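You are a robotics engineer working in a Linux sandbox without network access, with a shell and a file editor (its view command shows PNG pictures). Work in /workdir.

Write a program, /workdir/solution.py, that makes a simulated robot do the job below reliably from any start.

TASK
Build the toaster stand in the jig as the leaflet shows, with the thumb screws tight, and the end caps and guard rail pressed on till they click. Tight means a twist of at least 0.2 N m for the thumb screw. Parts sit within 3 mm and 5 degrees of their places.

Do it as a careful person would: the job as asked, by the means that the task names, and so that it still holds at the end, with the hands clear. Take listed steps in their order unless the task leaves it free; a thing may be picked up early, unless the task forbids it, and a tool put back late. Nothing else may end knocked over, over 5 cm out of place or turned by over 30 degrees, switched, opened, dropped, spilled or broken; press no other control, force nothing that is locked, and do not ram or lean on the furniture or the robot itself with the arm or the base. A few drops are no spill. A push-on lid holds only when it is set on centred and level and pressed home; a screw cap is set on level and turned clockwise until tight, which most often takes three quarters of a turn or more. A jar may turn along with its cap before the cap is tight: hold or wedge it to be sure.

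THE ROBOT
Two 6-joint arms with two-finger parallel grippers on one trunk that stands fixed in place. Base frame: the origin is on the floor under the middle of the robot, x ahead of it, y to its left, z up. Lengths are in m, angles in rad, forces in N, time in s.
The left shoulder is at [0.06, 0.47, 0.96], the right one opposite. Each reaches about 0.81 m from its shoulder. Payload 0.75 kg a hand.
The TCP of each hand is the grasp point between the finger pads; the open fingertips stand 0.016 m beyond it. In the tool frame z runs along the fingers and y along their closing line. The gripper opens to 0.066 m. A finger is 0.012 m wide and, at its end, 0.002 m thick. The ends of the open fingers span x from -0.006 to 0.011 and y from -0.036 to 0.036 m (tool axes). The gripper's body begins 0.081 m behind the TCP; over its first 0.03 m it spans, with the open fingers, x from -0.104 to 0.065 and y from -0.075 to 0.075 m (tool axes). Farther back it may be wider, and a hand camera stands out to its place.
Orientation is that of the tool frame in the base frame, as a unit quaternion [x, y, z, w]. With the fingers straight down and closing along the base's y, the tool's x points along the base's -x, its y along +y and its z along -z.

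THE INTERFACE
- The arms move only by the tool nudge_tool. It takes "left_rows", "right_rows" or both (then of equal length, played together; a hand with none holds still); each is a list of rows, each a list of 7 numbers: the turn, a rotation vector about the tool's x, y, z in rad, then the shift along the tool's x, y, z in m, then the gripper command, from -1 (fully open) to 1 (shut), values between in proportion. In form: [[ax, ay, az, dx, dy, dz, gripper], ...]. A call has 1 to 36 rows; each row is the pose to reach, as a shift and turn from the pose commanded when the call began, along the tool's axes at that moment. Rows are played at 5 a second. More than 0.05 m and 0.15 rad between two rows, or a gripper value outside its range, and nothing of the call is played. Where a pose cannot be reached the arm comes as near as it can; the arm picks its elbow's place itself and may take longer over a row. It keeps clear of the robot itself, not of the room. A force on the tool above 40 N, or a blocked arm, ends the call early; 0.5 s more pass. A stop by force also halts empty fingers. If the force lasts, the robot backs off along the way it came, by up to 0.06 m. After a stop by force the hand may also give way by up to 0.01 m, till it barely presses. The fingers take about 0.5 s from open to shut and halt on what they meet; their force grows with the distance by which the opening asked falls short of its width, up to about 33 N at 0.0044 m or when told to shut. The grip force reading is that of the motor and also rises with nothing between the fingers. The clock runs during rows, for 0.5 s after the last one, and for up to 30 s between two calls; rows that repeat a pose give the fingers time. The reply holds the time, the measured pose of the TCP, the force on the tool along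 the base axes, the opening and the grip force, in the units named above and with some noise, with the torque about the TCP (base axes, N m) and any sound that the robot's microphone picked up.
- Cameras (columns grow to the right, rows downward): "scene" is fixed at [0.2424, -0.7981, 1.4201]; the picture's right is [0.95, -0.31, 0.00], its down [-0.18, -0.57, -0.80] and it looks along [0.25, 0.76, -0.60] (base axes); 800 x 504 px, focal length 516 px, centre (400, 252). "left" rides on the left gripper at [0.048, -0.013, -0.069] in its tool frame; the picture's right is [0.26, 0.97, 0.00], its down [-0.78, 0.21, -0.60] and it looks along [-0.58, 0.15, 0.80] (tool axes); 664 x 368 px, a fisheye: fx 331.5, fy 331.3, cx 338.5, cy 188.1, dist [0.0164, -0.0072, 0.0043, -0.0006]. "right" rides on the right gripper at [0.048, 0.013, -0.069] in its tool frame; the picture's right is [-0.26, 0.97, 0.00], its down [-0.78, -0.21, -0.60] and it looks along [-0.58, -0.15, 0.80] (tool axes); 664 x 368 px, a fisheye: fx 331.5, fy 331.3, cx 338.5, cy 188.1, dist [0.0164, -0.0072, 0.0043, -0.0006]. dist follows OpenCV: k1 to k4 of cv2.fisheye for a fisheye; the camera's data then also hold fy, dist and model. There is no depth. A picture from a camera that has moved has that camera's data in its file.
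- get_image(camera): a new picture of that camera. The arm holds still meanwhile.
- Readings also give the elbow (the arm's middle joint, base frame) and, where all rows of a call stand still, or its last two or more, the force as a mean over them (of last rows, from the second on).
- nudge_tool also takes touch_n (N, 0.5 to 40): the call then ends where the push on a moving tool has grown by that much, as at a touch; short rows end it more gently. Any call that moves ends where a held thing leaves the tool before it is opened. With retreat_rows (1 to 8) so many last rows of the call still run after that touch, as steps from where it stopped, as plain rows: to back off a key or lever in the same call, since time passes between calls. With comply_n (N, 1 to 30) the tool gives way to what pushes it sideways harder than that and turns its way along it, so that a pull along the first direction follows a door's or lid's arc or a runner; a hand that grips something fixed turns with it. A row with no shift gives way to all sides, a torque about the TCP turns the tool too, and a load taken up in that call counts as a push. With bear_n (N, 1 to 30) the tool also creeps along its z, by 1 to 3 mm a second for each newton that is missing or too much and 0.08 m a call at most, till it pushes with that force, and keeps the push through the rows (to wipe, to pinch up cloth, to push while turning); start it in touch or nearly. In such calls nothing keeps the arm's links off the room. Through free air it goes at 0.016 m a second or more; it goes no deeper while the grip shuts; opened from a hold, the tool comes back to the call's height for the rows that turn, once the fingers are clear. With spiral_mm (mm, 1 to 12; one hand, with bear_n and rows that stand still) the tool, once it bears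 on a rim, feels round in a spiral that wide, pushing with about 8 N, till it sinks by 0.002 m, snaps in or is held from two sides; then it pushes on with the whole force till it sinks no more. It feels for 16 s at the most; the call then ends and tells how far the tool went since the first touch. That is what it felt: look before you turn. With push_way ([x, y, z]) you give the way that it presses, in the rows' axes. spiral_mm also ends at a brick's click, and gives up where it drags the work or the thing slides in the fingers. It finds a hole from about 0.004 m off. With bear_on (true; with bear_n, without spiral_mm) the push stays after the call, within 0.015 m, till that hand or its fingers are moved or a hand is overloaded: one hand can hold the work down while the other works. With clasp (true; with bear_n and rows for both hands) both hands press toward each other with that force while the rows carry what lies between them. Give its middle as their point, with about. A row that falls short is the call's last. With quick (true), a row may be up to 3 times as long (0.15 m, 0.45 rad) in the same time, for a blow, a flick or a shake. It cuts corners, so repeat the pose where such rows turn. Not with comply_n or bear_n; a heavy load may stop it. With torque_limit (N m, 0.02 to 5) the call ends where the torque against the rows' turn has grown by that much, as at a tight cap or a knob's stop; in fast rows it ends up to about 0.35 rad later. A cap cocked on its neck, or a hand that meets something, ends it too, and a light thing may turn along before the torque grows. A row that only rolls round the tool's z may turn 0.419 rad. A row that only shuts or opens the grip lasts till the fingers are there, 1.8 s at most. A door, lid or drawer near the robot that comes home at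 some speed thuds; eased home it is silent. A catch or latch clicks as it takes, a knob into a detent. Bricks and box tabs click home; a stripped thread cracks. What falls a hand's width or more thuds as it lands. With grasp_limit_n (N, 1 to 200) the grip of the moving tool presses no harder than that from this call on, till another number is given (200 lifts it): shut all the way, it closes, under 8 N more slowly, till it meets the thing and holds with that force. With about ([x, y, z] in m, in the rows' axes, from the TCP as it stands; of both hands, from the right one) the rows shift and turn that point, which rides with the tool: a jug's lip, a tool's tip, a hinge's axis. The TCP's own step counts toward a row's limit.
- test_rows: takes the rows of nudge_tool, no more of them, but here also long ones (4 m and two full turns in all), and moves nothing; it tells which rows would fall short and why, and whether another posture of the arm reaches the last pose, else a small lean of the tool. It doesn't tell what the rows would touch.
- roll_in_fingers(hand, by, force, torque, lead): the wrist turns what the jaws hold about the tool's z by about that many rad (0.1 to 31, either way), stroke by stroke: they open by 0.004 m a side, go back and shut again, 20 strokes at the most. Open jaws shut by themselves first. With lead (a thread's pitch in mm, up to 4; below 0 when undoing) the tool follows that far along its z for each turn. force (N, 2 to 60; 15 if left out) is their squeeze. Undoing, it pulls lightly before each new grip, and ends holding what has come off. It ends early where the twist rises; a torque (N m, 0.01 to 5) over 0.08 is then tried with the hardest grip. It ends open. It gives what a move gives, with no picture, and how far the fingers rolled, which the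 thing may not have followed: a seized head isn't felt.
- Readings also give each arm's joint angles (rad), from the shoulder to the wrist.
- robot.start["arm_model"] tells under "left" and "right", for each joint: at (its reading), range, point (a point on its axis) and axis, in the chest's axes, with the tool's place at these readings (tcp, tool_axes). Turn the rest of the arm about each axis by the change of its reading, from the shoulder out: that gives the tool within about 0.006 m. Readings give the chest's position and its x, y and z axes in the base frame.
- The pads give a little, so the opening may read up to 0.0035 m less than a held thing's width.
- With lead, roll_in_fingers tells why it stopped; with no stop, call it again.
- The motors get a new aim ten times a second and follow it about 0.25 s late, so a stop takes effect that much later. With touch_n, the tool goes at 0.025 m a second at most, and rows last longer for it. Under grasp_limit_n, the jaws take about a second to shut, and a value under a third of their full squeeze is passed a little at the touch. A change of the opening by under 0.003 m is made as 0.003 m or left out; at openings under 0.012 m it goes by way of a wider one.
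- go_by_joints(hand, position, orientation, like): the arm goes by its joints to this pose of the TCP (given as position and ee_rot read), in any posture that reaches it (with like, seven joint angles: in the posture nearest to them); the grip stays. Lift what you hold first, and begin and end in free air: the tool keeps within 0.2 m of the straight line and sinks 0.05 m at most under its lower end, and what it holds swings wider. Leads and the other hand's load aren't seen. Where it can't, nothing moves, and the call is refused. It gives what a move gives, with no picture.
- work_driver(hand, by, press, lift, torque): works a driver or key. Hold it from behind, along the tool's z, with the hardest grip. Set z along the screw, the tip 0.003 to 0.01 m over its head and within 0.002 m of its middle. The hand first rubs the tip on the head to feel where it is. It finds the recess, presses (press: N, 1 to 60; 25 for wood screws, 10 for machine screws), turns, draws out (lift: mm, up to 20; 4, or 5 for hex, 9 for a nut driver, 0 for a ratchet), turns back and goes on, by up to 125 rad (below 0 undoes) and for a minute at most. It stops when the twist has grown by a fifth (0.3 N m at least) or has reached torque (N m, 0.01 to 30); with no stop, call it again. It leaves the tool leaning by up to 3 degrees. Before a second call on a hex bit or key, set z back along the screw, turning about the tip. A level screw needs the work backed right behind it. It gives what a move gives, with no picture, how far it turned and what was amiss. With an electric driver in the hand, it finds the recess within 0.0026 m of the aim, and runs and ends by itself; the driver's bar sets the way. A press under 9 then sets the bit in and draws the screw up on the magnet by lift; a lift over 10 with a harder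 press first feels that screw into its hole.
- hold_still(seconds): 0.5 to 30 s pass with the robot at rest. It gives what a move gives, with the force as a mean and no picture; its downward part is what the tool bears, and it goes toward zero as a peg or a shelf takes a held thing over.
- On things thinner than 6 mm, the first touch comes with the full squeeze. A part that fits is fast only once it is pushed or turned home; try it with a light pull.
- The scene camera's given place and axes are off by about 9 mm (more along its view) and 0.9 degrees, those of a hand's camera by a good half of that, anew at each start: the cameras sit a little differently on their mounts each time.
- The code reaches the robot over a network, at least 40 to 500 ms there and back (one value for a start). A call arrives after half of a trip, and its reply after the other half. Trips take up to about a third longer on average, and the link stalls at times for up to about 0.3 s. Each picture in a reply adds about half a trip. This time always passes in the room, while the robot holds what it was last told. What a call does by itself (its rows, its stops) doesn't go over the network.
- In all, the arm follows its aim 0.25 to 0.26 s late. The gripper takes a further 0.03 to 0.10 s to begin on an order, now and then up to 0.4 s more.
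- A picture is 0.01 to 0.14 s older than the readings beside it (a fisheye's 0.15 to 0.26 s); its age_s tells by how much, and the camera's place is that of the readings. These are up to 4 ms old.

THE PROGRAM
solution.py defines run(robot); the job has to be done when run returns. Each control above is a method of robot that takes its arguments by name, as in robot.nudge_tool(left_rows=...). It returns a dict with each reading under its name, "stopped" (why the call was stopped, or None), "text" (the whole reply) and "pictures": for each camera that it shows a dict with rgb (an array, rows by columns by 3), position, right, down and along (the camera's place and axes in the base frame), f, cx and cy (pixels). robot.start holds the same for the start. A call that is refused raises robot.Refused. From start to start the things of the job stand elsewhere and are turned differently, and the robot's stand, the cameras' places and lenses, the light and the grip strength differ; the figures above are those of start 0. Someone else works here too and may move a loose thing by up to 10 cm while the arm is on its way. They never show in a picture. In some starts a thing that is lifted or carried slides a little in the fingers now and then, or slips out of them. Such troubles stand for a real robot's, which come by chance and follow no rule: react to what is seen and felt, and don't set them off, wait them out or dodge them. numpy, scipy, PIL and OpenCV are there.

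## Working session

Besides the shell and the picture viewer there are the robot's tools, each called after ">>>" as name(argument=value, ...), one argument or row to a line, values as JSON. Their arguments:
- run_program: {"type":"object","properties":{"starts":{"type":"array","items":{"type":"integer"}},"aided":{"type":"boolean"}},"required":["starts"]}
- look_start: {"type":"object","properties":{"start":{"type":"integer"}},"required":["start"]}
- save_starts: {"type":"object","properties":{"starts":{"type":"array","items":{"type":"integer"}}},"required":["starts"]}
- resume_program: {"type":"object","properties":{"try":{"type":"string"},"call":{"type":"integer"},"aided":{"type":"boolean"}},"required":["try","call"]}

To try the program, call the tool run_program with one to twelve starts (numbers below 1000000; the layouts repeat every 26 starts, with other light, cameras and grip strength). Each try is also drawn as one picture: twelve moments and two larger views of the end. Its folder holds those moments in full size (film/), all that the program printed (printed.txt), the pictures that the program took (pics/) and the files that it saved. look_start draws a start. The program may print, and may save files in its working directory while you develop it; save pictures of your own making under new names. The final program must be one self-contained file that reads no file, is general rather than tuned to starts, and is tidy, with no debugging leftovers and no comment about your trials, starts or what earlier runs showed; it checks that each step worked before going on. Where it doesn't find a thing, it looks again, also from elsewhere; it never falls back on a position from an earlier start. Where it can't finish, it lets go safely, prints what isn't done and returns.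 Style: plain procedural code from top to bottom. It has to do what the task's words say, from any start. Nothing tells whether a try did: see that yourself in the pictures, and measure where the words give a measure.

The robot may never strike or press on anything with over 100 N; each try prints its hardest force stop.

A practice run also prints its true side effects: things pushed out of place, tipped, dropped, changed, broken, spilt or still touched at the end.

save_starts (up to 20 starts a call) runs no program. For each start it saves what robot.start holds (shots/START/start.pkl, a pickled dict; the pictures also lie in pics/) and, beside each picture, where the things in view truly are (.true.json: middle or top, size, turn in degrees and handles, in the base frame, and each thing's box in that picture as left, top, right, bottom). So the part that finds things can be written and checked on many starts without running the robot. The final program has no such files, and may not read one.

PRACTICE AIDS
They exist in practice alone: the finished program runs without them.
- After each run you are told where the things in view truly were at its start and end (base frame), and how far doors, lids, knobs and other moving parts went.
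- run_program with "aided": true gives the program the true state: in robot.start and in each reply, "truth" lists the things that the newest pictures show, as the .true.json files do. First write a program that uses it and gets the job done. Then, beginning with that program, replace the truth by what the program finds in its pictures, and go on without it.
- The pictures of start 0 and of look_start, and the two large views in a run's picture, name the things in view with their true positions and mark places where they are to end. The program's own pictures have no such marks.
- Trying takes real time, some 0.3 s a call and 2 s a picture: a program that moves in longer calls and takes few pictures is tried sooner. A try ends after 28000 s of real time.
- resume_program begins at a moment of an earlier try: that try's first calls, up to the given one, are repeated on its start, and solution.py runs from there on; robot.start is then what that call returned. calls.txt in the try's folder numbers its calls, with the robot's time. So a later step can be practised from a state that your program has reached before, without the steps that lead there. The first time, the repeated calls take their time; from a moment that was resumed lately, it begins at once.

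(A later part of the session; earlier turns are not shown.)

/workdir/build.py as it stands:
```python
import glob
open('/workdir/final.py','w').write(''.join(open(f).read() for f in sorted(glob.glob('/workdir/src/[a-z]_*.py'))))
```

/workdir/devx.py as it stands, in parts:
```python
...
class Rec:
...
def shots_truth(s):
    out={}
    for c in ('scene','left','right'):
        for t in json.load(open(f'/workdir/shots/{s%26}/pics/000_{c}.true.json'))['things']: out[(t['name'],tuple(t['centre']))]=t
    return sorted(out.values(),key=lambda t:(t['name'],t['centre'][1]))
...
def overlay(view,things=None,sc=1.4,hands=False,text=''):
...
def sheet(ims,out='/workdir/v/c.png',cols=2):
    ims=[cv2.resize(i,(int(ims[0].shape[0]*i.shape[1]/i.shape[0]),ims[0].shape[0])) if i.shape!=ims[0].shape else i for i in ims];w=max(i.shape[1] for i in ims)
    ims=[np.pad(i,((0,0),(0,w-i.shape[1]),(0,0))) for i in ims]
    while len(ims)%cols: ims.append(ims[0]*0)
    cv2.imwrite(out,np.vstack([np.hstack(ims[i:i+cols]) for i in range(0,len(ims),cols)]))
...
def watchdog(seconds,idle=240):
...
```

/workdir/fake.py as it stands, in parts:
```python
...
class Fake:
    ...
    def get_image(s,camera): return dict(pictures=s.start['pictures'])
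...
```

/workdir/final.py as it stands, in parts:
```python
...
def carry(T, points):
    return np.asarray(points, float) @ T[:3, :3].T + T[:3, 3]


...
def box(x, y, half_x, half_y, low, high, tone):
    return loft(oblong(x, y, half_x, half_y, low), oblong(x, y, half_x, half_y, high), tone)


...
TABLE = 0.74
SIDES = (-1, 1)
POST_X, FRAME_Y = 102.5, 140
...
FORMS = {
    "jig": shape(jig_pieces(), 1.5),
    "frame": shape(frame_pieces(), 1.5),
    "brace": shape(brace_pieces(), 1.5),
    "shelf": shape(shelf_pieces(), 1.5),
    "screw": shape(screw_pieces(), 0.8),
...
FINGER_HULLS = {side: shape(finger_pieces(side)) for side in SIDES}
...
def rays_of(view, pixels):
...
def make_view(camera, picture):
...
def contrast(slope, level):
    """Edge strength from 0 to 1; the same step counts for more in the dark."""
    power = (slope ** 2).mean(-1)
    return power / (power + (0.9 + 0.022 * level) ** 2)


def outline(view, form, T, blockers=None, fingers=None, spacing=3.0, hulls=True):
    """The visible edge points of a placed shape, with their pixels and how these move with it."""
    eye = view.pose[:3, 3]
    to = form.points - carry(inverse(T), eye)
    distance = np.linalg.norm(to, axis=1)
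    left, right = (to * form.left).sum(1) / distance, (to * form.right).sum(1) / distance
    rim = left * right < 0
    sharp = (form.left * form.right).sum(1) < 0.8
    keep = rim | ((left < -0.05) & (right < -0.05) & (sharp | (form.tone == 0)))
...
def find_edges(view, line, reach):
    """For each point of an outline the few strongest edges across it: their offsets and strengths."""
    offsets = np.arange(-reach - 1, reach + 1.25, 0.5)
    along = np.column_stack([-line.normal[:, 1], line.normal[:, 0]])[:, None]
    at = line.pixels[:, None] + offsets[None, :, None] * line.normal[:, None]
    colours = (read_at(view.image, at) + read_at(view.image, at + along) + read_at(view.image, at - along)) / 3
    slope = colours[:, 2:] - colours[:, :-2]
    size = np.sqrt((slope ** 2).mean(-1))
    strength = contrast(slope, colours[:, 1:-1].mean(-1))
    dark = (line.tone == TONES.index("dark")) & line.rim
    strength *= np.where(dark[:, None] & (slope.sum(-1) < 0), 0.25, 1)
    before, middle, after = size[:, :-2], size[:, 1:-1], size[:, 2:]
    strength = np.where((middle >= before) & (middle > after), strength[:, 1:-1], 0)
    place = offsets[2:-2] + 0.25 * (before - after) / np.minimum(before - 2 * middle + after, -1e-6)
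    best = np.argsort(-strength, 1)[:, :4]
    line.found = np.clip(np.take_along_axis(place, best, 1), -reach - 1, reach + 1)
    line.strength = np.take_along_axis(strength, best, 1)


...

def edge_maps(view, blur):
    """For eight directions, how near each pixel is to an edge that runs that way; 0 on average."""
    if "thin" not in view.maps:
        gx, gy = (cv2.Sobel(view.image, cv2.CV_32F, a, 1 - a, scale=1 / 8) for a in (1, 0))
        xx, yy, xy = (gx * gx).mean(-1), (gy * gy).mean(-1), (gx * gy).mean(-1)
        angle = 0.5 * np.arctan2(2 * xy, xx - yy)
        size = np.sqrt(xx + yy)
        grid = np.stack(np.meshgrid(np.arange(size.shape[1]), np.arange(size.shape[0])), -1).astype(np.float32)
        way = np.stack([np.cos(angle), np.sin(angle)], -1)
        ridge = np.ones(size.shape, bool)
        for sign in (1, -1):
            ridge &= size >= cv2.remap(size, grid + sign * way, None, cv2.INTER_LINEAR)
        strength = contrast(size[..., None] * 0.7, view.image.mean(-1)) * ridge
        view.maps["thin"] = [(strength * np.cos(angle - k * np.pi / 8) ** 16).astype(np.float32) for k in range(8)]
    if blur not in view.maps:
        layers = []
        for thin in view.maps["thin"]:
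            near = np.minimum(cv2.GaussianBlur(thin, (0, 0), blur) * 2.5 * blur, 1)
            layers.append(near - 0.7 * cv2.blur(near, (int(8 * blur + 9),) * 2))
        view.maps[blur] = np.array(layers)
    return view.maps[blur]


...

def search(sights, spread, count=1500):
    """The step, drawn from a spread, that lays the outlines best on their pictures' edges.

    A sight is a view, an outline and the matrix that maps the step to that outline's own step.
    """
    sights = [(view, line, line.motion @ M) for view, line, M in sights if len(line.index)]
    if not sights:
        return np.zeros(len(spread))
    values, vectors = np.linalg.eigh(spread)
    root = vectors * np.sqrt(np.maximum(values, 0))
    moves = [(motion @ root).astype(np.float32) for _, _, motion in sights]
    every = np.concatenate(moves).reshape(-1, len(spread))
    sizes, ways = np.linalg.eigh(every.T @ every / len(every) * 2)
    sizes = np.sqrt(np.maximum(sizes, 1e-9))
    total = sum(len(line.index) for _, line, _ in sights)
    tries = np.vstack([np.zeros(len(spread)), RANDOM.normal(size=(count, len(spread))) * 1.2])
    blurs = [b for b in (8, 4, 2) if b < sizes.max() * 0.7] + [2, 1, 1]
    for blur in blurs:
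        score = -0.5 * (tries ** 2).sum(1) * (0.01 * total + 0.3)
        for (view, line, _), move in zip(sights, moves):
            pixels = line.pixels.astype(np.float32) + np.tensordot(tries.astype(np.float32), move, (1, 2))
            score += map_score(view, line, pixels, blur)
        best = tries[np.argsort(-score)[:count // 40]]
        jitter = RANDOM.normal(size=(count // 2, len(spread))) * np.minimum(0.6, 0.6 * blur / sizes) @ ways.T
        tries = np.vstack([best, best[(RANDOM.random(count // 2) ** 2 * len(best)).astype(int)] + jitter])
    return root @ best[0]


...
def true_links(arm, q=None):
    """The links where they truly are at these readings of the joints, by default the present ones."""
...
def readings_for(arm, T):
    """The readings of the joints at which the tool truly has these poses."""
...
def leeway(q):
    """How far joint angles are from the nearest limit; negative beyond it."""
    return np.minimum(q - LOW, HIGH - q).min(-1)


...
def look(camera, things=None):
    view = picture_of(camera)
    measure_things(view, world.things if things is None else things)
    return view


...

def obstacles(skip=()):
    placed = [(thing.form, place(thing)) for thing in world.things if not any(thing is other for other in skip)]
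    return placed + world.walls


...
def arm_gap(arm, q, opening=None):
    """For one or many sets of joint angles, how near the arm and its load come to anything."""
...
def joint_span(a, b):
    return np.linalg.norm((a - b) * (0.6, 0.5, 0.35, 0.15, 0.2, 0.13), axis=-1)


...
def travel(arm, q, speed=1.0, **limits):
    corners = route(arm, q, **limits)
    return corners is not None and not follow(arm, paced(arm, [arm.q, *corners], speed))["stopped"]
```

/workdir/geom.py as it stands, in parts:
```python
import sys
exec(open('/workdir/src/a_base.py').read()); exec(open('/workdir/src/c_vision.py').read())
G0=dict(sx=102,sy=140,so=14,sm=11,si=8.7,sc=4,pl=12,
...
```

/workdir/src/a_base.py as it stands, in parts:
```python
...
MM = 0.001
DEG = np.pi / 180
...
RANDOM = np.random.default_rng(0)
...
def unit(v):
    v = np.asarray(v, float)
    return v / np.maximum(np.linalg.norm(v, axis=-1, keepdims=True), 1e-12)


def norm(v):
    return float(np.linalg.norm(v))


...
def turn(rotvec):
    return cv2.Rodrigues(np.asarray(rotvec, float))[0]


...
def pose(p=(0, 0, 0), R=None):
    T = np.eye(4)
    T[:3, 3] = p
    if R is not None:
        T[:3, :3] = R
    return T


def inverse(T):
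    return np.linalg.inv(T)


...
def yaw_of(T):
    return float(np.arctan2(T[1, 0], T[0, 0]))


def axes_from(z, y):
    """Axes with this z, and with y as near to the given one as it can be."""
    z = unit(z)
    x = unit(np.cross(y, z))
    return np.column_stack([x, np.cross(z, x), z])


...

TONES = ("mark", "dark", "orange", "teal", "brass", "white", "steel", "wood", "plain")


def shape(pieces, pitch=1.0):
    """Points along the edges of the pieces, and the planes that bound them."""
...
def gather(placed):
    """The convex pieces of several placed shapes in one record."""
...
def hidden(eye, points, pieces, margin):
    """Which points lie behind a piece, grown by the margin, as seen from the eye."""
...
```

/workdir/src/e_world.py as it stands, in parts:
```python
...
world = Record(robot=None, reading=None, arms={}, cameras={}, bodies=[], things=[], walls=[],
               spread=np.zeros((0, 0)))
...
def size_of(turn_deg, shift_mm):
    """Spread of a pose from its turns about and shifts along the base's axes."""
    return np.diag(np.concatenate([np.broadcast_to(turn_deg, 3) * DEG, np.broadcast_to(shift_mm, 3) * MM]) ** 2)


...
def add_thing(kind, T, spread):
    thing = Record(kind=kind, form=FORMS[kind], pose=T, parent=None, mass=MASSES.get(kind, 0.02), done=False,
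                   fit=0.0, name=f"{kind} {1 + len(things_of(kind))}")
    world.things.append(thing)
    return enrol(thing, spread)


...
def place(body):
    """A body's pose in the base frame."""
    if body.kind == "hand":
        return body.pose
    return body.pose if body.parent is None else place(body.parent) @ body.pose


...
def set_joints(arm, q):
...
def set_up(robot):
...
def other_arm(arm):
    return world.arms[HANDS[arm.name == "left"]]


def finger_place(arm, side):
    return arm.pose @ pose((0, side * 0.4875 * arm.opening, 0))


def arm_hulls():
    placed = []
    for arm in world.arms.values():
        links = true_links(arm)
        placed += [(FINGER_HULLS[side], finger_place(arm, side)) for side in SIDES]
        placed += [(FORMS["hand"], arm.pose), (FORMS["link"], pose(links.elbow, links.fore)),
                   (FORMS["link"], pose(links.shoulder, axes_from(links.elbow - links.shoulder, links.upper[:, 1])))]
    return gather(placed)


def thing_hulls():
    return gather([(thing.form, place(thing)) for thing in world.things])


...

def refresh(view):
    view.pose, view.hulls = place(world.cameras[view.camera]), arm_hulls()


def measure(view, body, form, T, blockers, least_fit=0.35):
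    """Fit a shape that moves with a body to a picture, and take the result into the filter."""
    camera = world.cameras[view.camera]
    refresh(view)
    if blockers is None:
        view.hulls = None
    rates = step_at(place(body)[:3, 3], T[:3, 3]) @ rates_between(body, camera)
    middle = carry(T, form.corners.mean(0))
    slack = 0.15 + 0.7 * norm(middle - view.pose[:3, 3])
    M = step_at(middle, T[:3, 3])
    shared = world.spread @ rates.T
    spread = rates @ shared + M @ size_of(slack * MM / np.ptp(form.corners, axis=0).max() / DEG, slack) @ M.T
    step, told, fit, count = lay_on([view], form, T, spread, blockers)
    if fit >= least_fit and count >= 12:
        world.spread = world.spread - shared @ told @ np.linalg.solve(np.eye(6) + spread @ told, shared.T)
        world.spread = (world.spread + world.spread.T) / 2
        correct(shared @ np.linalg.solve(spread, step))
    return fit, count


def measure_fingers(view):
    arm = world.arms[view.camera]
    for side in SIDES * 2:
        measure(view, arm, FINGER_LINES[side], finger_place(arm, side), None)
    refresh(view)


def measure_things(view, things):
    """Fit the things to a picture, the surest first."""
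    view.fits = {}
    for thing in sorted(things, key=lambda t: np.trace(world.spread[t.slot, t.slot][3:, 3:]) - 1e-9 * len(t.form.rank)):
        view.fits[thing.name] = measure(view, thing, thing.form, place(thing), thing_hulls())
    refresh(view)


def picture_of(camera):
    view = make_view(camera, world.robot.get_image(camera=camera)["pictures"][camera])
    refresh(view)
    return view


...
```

View /workdir/v/c.png

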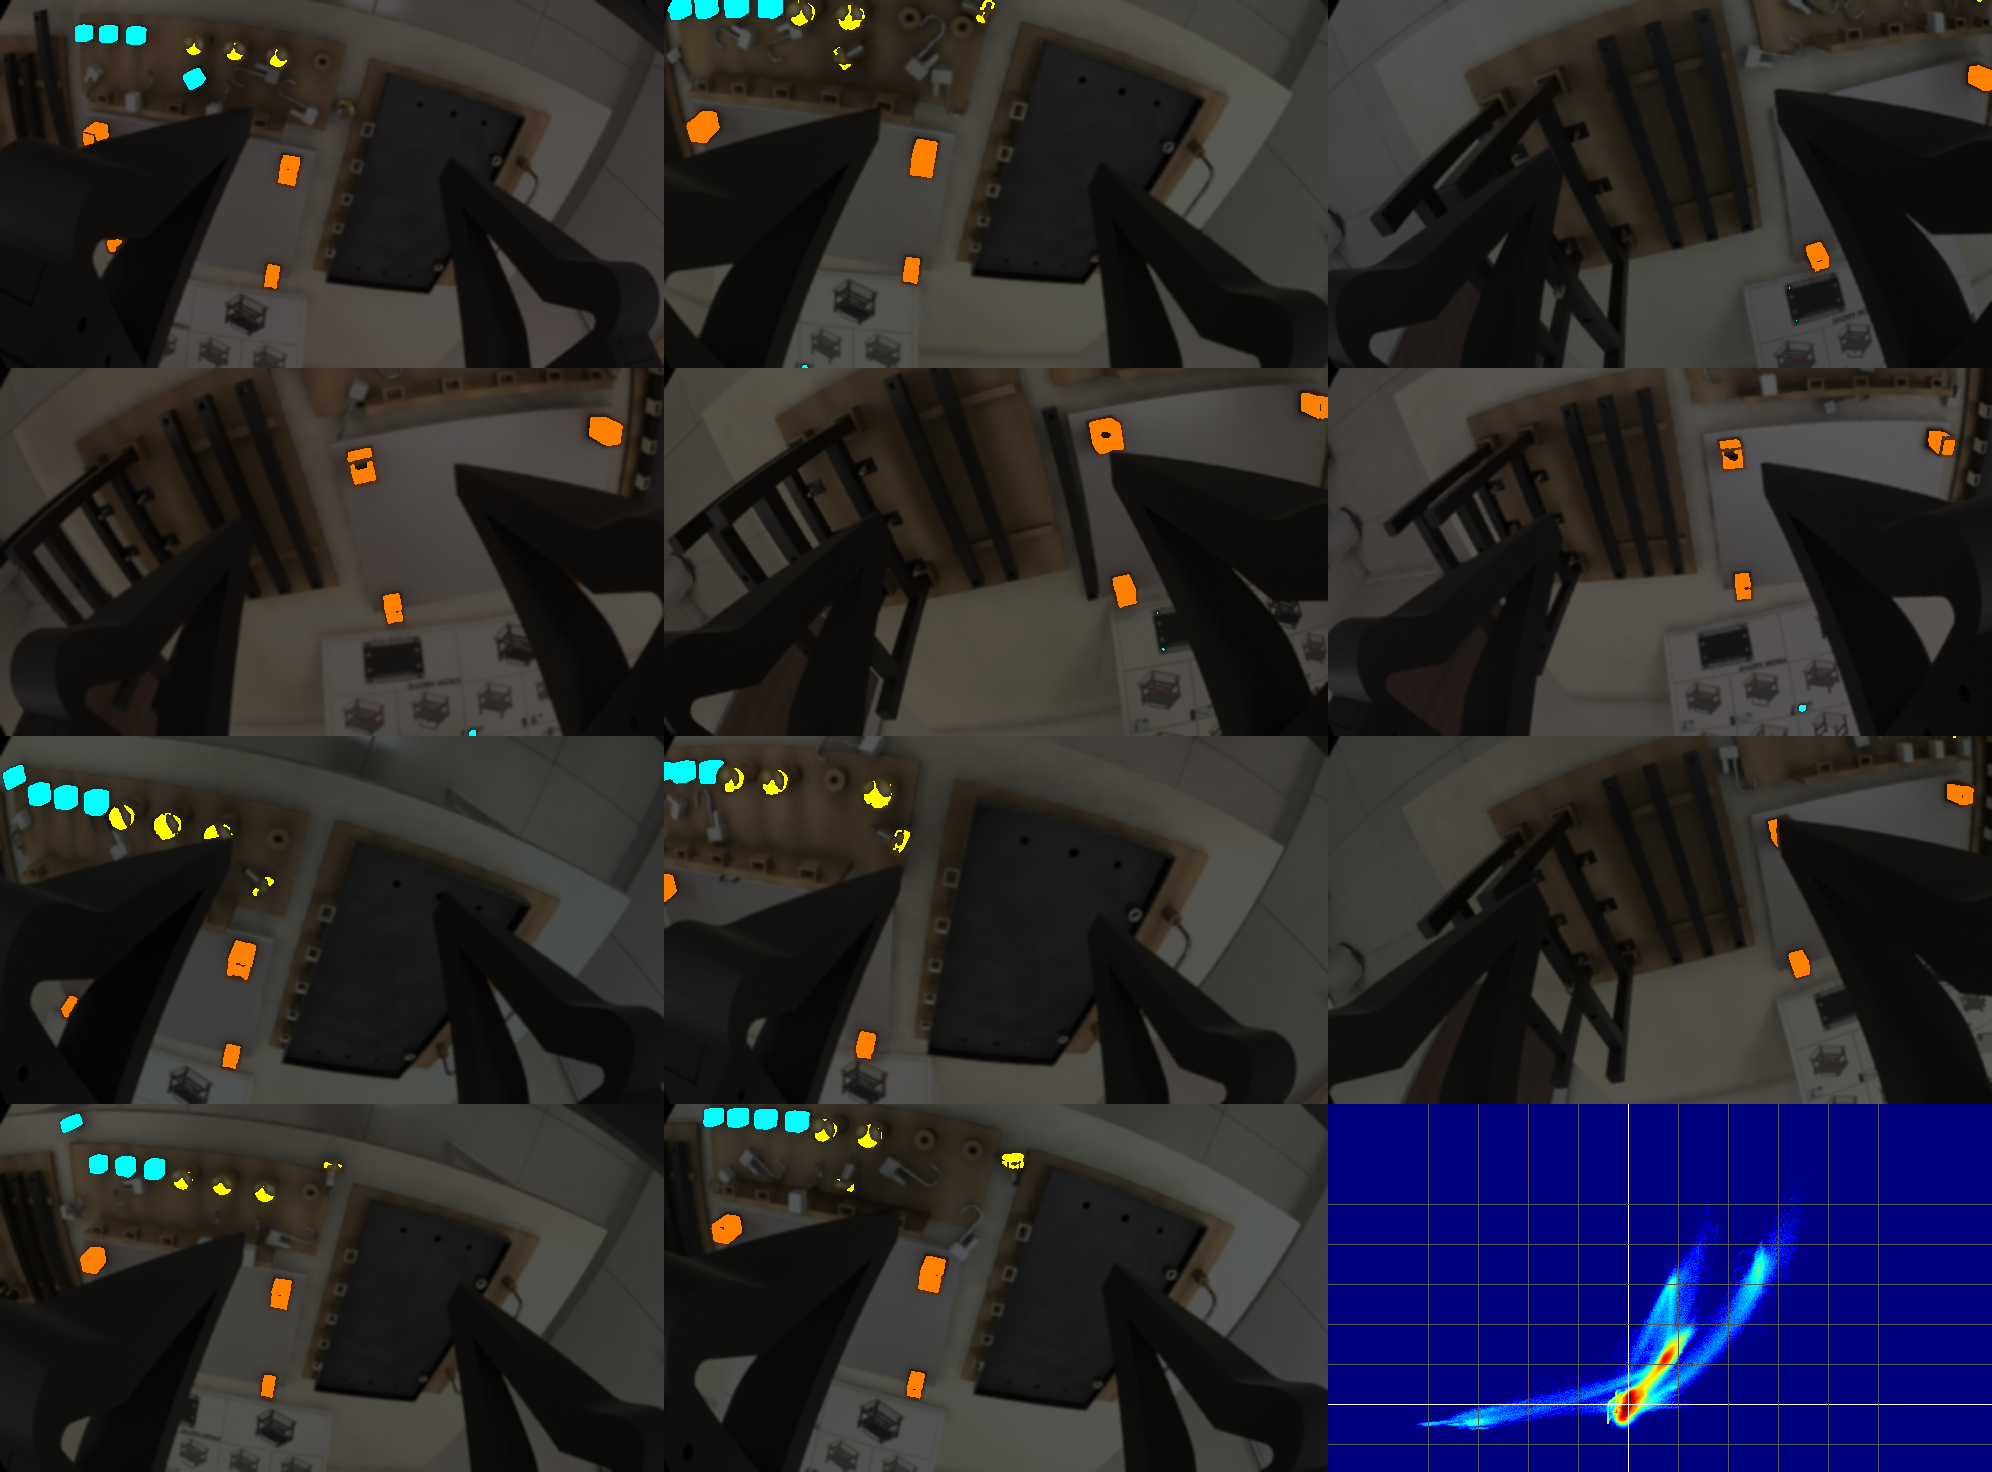

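```bash
cd /workdir; python - <<'E'
p='src/c_vision.py';s=open(p).read()
s=s.replace('''def outline(view,''','''def ramp(value, low, high):
    return np.clip((value - low) / (high - low), 0, 1)


def tone_maps(view, blur=0):
    """For each tone, how well each pixel has it; steel has no colour and is known by its edges."""
    if ("tones", 0) not in view.maps:
        image = cv2.GaussianBlur(view.image, (0, 0), 0.7)
        level, logs = image.mean(-1), np.log(image + 8)
        red, yellow = logs[..., 0] - logs[..., 1], logs[..., 1] - logs[..., 2]
        pale = level >= np.percentile(level[::4, ::4], 60)
        pale &= np.hypot(red, yellow) <= max(0.2, np.percentile(np.hypot(red, yellow)[pale], 20))
        red, yellow, level = red - np.median(red[pale]), yellow - np.median(yellow[pale]), level / np.median(level[pale])
        lit, grey = ramp(level, 0.12, 0.2), ramp(np.hypot(red, yellow), 0.2, 0.1)
        edges = np.minimum(cv2.GaussianBlur(sum(thin_edges(view)) / 1.6, (0, 0), 2) * 5, 1)
        maps = {"dark": ramp(level, 0.52, 0.36) * ramp(np.hypot(red, yellow), 0.32, 0.2),
                "orange": ramp(red, 0.27, 0.37) * ramp(yellow, 0.15, 0.3) * lit,
                "teal": ramp(red, -0.15, -0.3) * lit,
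                "brass": ramp(yellow - 1.6 * np.maximum(red, 0.05), 0.08, 0.18) * lit,
                "white": grey * ramp(level, 0.45, 0.65) * np.minimum(cv2.GaussianBlur(edges, (0, 0), 5) * 4, 1),
                "steel": edges,
                "wood": ramp(red, 0.04, 0.1) * ramp(red, 0.34, 0.27) * ramp(yellow, 0.1, 0.18) * lit}
        view.maps["tones", 0] = np.array([maps.get(tone, 0 * level) for tone in TONES], np.float32)
    if ("tones", blur) not in view.maps:
        view.maps["tones", blur] = np.array([cv2.GaussianBlur(m, (0, 0), blur) for m in view.maps["tones", 0]])
    return view.maps["tones", blur]


def look_up(maps, layer, pixels):
    u = np.clip(pixels[..., 0] + 0.5, 0, maps.shape[2] - 1).astype(np.int32)
    v = np.clip(pixels[..., 1] + 0.5, 0, maps.shape[1] - 1).astype(np.int32)
    return maps[layer, v, u]


def outline(view,''',1)
a=s.index('def edge_maps');b=s.index('def search')
s=s[:a]+'''def thin_edges(view):
    """For eight directions, the strength of the edges that run that way."""
    if "thin" not in view.maps:
        gx, gy = (cv2.Sobel(view.image, cv2.CV_32F, a, 1 - a, scale=1 / 8) for a in (1, 0))
        xx, yy, xy = (cv2.transform(product, np.full((1, 3), 1 / 3)) for product in (gx * gx, gy * gy, gx * gy))
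        angle = 0.5 * np.arctan2(2 * xy, xx - yy)
        size = np.sqrt(xx + yy)
        grid = np.stack(np.meshgrid(np.arange(size.shape[1]), np.arange(size.shape[0])), -1).astype(np.float32)
        way = np.stack([np.cos(angle), np.sin(angle)], -1)
        ridge = np.ones(size.shape, bool)
        for sign in SIDES:
            ridge &= size >= cv2.remap(size, grid + sign * way, None, cv2.INTER_LINEAR)
        strength = contrast(size[ridge, None] * 0.7, view.image[ridge].mean(-1))
        view.maps["thin"] = np.zeros((8, *size.shape), np.float32)
        view.maps["thin"][:, ridge] = strength * np.cos(angle[ridge] - np.arange(8)[:, None] * np.pi / 8) ** 16
    return view.maps["thin"]


def edge_maps(view, blur):
    """For eight directions, how near each pixel is to an edge that runs that way; about 0 on average."""
    if ("edges", blur) not in view.maps:
        near = [np.minimum(cv2.GaussianBlur(thin, (0, 0), blur) * 2.5 * blur, 1) for thin in thin_edges(view)]
        view.maps["edges", blur] = np.array([m - 0.7 * cv2.blur(m, (int(8 * blur + 9),) * 2) for m in near])
    return view.maps["edges", blur]


def map_score(view, line, pixels, blur):
    layer = np.round(np.arctan2(line.normal[:, 1], line.normal[:, 0]) / (np.pi / 8)).astype(int) % 8
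    score = look_up(edge_maps(view, blur), layer, pixels) @ np.where(line.rim, 1.0, 0.6)
    weight = TONE_WEIGHTS[line.tone] * line.rim
    pixels, across, tone = pixels[:, weight > 0], (blur + 1) * line.normal[weight > 0], line.tone[weight > 0]
    inside, outside = (look_up(tone_maps(view, blur), tone, pixels + side * across) for side in SIDES)
    return score + (inside - 0.6 * outside) @ weight[weight > 0]


'''+s[b:]
s=s.replace('''    before, middle, after =''','''    coloured = TONE_WEIGHTS[line.tone] > 1
    inside = look_up(tone_maps(view), line.tone[:, None], at[:, 1:-1] - 2.5 * line.normal[:, None]) if coloured.any() else 0
    strength *= np.where(coloured[:, None], 0.15 + 0.85 * inside, 1)
    before, middle, after =''')
open(p,'w').write(s)
p='src/a_base.py';s=open(p).read()
s=s.replace('''"wood", "plain")
''','''"wood", "plain")
TONE_WEIGHTS = np.array([0, 0.7, 4, 2, 1, 0.5, 0, 0.7, 0])
''');open(p,'w').write(s)
p='src/e_world.py';s=open(p).read()
s=s.replace('least_fit=0.35','least_fit=0.55')
s=s.replace('''def refresh(view):
    view.pose, view.hulls = place(world.cameras[view.camera]), arm_hulls()
''','''def refresh(view):
    """Place the view's camera and the arms as they were when it was taken, by what is known now."""
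    for arm, (q, opening) in zip(world.arms.values(), view.arms):
        set_joints(arm, q)
        arm.opening = opening
    view.pose, view.hulls = place(world.cameras[view.camera]), arm_hulls()
''')
s=s.replace('''def picture_of(camera):
    view = make_view(camera, world.robot.get_image(camera=camera)["pictures"][camera])
''','''def picture_of(camera, reply=None):
    view = make_view(camera, (reply or world.robot.get_image(camera=camera))["pictures"][camera])
    view.arms = [(arm.q, arm.opening) for arm in world.arms.values()]
''')
open(p,'w').write(s)
E
cat > src/h_look.py <<'E'


# ---------------------------------------------------------------- looking

def viewpoints(arm, target, near, far, lowest, count):
    """Poses of the hand from which its camera has the target above or between its fingers."""
    height = RANDOM.uniform(np.sin(lowest), 1, count)
    around = RANDOM.uniform(0, 2 * np.pi, count)
    ways = -np.column_stack([np.sqrt(1 - height ** 2) * np.cos(around), np.sqrt(1 - height ** 2) * np.sin(around), height])
    across = unit(np.cross(ways, RANDOM.normal(size=(count, 3))))
    axes = np.stack([across, np.cross(ways, across), ways], -1)
    off_centre = RANDOM.normal(size=(count, 3)) * (0.08, 0.12, 0) + (-0.2, 0, 0)
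    cameras = np.tile(np.eye(4), (count, 1, 1))
    cameras[:, :3, :3] = axes @ Rotation.from_rotvec(off_centre).as_matrix()
    cameras[:, :3, 3] = target - ways * RANDOM.uniform(near, far, (count, 1))
    return cameras @ inverse(world.cameras[arm.name].pose), cameras[:, :3, 3], ways


def go_to_see(arm, points, near, far, seen_from=(), lowest=35 * DEG, wanted=0.035):
    """Take the hand to where its camera sees these points well, from another side than before."""
    points = np.atleast_2d(points)
    target = points.mean(0)
    tools, eyes, ways = viewpoints(arm, target, near, far, lowest, 4000)
    q = readings_for(arm, tools)
    merit = -1.2 * joint_span(q, arm.q) - 0.5 * np.linalg.norm(eyes - target, axis=1) / far - 0.3 * ways[:, 2]
    for eye in seen_from:
        merit -= 1.2 * ramp(np.arccos(np.clip(ways @ unit(target - eye), -1, 1)), 50 * DEG, 0)
    usable = np.nonzero((leeway(q) > 0.12) & (q[:, 2] > 0.8))[0]
    usable = usable[np.argsort(-merit[usable])][:150]
    if len(usable):
        usable = usable[arm_gap(arm, q[usable]) >= wanted][:40]
    pieces = gather([(form, T) for form, T in obstacles([arm.held], walls=False)] + hulls_of(other_arm(arm)))
    for k in usable:
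        merit[k] -= 3 * hidden(eyes[k], points, pieces, -1.5 * MM).mean()
    return any(travel(arm, q[k]) for k in sorted(usable, key=lambda k: -merit[k])[:4])


def blobs_of(view, tone, least_area):
    mask = (tone_maps(view)[TONES.index(tone)] > 0.5).astype(np.uint8)
    _, _, stats, centres = cv2.connectedComponentsWithStats(cv2.morphologyEx(mask, cv2.MORPH_CLOSE, np.ones((5, 5))))
    return [(centre, area) for centre, area in zip(centres[1:], stats[1:, 4]) if area >= least_area]


def jig_from(views):
    """The jig's rough pose from its orange sockets, or None if fewer than three show."""
    spots = []
    for view in views:
        for centre, area in blobs_of(view, "orange", 40):
            ray = rays_of(view, centre)[0]
            distance = (TABLE + 0.03 - view.pose[2, 3]) / min(ray[2], -1e-3)
            if 0.014 < np.sqrt(area) / view.focal[0] * distance < 0.06:
                spots.append(view.pose[:3, 3] + distance * ray)
    if len(spots) < 3:
        return None
    spots = np.array(spots) * (1, 1, 0)
    sockets = np.array([(x * POST_X, y * FRAME_Y, 0) for x in SIDES for y in SIDES]) * MM
    best, found = 0, None
    for yaw in np.arange(-90, 90, 3) * DEG:
        corners = sockets @ turn(yaw * Z).T
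        for middle in (spots[:, None] - corners).reshape(-1, 3):
            near = np.exp(-(cdist(spots, middle + corners) / 0.04) ** 2)
            if np.sort(near.max(0))[1] > 0.3 and near.sum() + 2 * near.max(0).sum() > best:
                best = near.sum() + 2 * near.max(0).sum()
                middle = middle + np.average(spots[:, None] - corners - middle, (0, 1), near + 1e-9)
                found = pose(middle + TABLE * Z, turn(yaw * Z))
    return found
E
python - <<'E'
p='/workdir/src/e_world.py';s=open(p).read()
a=s.index('def arm_hulls');b=s.index('def thing_hulls')
s=s[:a]+'''def hulls_of(arm):
    links = true_links(arm)
    return [(FINGER_HULLS[side], finger_place(arm, side)) for side in SIDES] + [
        (FORMS["hand"], arm.pose), (FORMS["link"], pose(links.elbow, links.fore)),
        (FORMS["link"], pose(links.shoulder, axes_from(links.elbow - links.shoulder, links.upper[:, 1])))]


def arm_hulls():
    return gather([placed for arm in world.arms.values() for placed in hulls_of(arm)])


'''+s[b:];open(p,'w').write(s)
p='/workdir/src/f_plan.py';s=open(p).read()
s=s.replace('''def obstacles(skip=()):''','''def obstacles(skip=(), walls=True):''').replace('return placed + world.walls','return placed + world.walls if walls else placed');open(p,'w').write(s)
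E
python build.py; cat > t7.py <<'E'
exec(open('/workdir/final.py').read());exec(open('/workdir/devx.py').read())
np.set_printoptions(precision=1);ims=[]
for s in range(28):
    class F: start=pickle.load(open(f'shots/{s}/start.pkl','rb'))
    t=time.time();set_up(F);views=[picture_of(c,F.start) for c in ('left','right','scene')]
    for v in views[:2]: measure_fingers(v)
    T=jig_from(views);tr=[t for t in shots_truth(s) if t['name']=='assembly jig'][0]
    if T is None: print(s,'none');continue
    jig=add_thing('jig',T,size_of((.02,.02,4),(20,20,.1)));fits=[]
    for v in views[::-1]*2: measure_things(v,[jig]);fits.append(v.fits['jig 1'])
    print(s,(T[:2,3]-tr['centre'][:2])*1000,'%.1f'%(yaw_of(T)/DEG),(jig.pose[:2,3]-tr['centre'][:2])*1000,'%.1f'%(yaw_of(jig.pose)/DEG),[(round(f,2),c) for f,c in fits],'%.1fs'%(time.time()-t))
    if s in (14,1,19): ims+=[(refresh(v),overlay(v,sc=1))[1] for v in views]
sheet(ims,cols=3)
E
python t7.py
```

```text
0 [-6.1 -9.5] 0.0 [-3.  -2.2] 1.0 [(0.92, 67), (0.84, 133), (0.84, 123), (0.75, 310), (0.85, 219), (0.85, 220)] 1.5s
1 [  2.3 -12.1] 0.0 [-2.4  5.2] -0.1 [(0.87, 231), (0.84, 131), (0.82, 217), (0.9, 258), (0.75, 391), (0.83, 372)] 1.1s
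2 [-13.8  -5.3] 3.0 [-17.5   7.8] 1.2 [(0.87, 135), (0.78, 125), (0.7, 188), (0.89, 262), (0.79, 216), (0.66, 313)] 1.1s
3 [ 16.7 -28.1] 3.0 [ -4.6 -10.2] 2.1 [(0.86, 179), (0.76, 127), (0.78, 195), (0.88, 192), (0.69, 221), (0.78, 296)] 1.1s
4 [-10.6 -19.4] 0.0 [-3.1  2.7] 0.2 [(0.83, 17), (0.81, 120), (0.94, 38), (0.81, 287), (0.79, 216), (0.82, 178)] 1.1s
5 [-3.8  0.1] 0.0 [-4.9 -9. ] -0.7 [(0.94, 63), (0.65, 268), (0.79, 130), (0.89, 294), (0.62, 384), (0.7, 322)] 1.1s
6 [-2.9  6.6] 0.0 [0.6 3. ] 0.5 [(0.78, 93), (0.9, 240), (0.86, 128), (0.64, 221), (0.89, 374), (0.88, 386)] 1.2s
7 [-0.4 10.3] 3.0 [-7.7  0.4] 0.4 [(0.81, 183), (0.74, 226), (0.8, 146), (0.82, 259), (0.81, 374), (0.77, 218)] 1.1s
8 [ 9.3 -5.7] 0.0 [ 3.  -1.1] 0.4 [(0.92, 132), (0.68, 187), (0.84, 217), (0.92, 229), (0.73, 296), (0.8, 275)] 1.2s
9 [-18.  -0.] 3.0 [-3.8 -1. ] 0.3 [(0.8, 147), (0.92, 136), (0.76, 108), (0.84, 378), (0.83, 331), (0.8, 229)] 1.1s
10 [-0.3  0.3] 0.0 [-4.4  3.4] 0.6 [(0.88, 55), (0.92, 115), (0.87, 136), (0.86, 290), (0.82, 315), (0.78, 222)] 1.1s
11 [6.8 4.5] 0.0 [-6.9  1.3] 0.1 [(0.84, 226), (0.85, 96), (0.91, 238), (0.85, 327), (0.84, 238), (0.9, 334)] 1.0s
12 [-2.7 -7.8] 0.0 [ 1.  -0.2] 0.3 [(0.87, 169), (0.84, 203), (0.9, 53), (0.88, 312), (0.83, 307), (0.8, 175)] 1.0s
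13 [-4.1 12.6] 0.0 [8.3 1.3] 0.6 [(0.93, 75), (0.8, 255), (0.85, 214), (0.88, 354), (0.77, 327), (0.86, 254)] 1.0s
14 [1.8 4.1] 3.0 [1.1 1.2] 0.7 [(0.85, 194), (0.65, 274), (0.78, 181), (0.89, 208), (0.68, 365), (0.81, 383)] 1.0s
15 [  1.2 -10. ] 0.0 [-2.7  5.1] 0.1 [(0.86, 130), (0.86, 199), (0.81, 132), (0.83, 275), (0.79, 372), (0.85, 286)] 1.0s
16 [-6.  -2.1] 0.0 [ 1.5 -0.6] -0.4 [(0.84, 209), (0.82, 162), (0.72, 169), (0.83, 261), (0.84, 240), (0.72, 196)] 1.0s
17 [ 1.4 -1.6] 0.0 [ 0.3 -8.5] -0.3 [(0.88, 382), (0.85, 192), (0.87, 59), (0.89, 404), (0.77, 243), (0.72, 161)] 1.0s
18 [-11.1  -6.6] 0.0 [-5.3  3.5] 0.6 [(0.88, 71), (0.8, 109), (0.61, 255), (0.86, 301), (0.71, 343), (0.71, 361)] 1.1s
19 [4.6 6.4] -3.0 [-5.8 -0.5] 0.4 [(0.86, 172), (0.79, 157), (0.82, 141), (0.87, 268), (0.75, 310), (0.73, 219)] 1.0s
20 [-13.5  -7.8] 0.0 [-8.1 -8.1] -0.0 [(0.78, 94), (0.71, 189), (0.61, 99), (0.82, 392), (0.65, 318), (0.63, 180)] 1.0s
21 [-2.2 16.8] 0.0 [-3.4 -2. ] 0.2 [(0.9, 34), (0.71, 234), (0.8, 122), (0.92, 284), (0.76, 312), (0.77, 197)] 1.0s
22 [-5.  -2.9] 0.0 [4.1 7.7] 0.8 [(0.86, 59), (0.75, 168), (0.84, 112), (0.91, 369), (0.72, 275), (0.81, 249)] 1.0s
23 [9.8 8.9] -3.0 [-1.8 -5.5] -0.5 [(0.82, 93), (0.76, 204), (0.88, 117), (0.87, 226), (0.77, 319), (0.81, 228)] 1.0s
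24 [-17.2  -5.6] 0.0 [-1.8 -5.7] -0.4 [(0.85, 154), (0.86, 49), (0.8, 107), (0.86, 263), (0.8, 279), (0.83, 272)] 1.0s
25 [-6.2  2.5] 3.0 [4.9 1.8] 0.8 [(0.87, 148), (0.65, 231), (0.79, 261), (0.86, 248), (0.72, 322), (0.83, 363)] 1.0s
26 [2.4 0.9] 0.0 [-5.7 -3.7] 0.5 [(0.93, 189), (0.71, 133), (0.88, 124), (0.92, 312), (0.74, 239), (0.86, 185)] 1.0s
27 [ -4.6 -12.9] 3.0 [-0.9 -1.2] -0.2 [(0.88, 144), (0.85, 116), (0.78, 260), (0.9, 303), (0.74, 273), (0.81, 342)] 1.0s
```

```bash
cd /workdir; cat >> src/h_look.py <<'E'


def park(arm):
    rest = readings_for(arm, pose((0.27, -0.5 * arm.sign, 1.1), np.diag([-1.0, 1, -1])))
    return joint_span(arm.q, rest) < 0.03 or travel(arm, rest)


def views_of(arm, points, count, near, far, seen_from=(), **limits):
    """Pictures of some points from several sides; what is known already is fitted to each."""
    views = []
    for _ in range(count):
        if go_to_see(arm, points, near, far, [*seen_from, *(view.pose[:3, 3] for view in views)], **limits):
            views.append(look(arm.name))
    return views
E
cat > solution.py <<'E'
exec(open('/workdir/final.py').read());exec(open('/workdir/devx.py').read())
def run(robot):
    watchdog(900);robot=Rec(robot);set_up(robot)
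    views=[picture_of(c,robot.start) for c in ('scene','left','right')]
    for v in views[1:]: measure_fingers(v)
    jig=add_thing('jig',jig_from(views),size_of((.02,.02,4),(20,20,.1)))
    for v in views*2: measure_things(v,[jig])
    J=jig.pose.copy();leaf=(shape([box(300,0,140,260,0,330,'plain')]),J)
    world.walls=[leaf,(shape([box(0,0,400,900,0,230,'plain')]),J)]
    L,R=world.arms['left'],world.arms['right'];park(L)
    for a in (R,L):
        n=len(views_of(a,carry(J,(-.03,0,.02)),2,.3,.42,lowest=50*DEG))
        n+=len(views_of(a,carry(J,(-.09,-.36*a.sign,.06)),3,.3,.42,lowest=50*DEG))
        park(a);print(n,end=' ')
    robot.get_image(camera='scene')
    world.walls=[leaf,(shape([box(0,0,400,900,0,80,'plain'),box(0,-450,400,130,0,230,'plain')]),J)]
    for a in (R,L):
        n=len(views_of(a,carry(J,(-.21,-.09*a.sign,.02)),3,.19,.26,lowest=55*DEG))
        park(a);print(n,end=' ')
E
python build.py; time python fake.py 1; time python fake.py 19
```

```text
5 5 3 3 calls 23
5 5 3 3 calls 24
real	0m4.864s
user	0m8.034s
sys	0m0.711s

real	0m4.416s
user	0m7.583s
sys	0m0.468s
```

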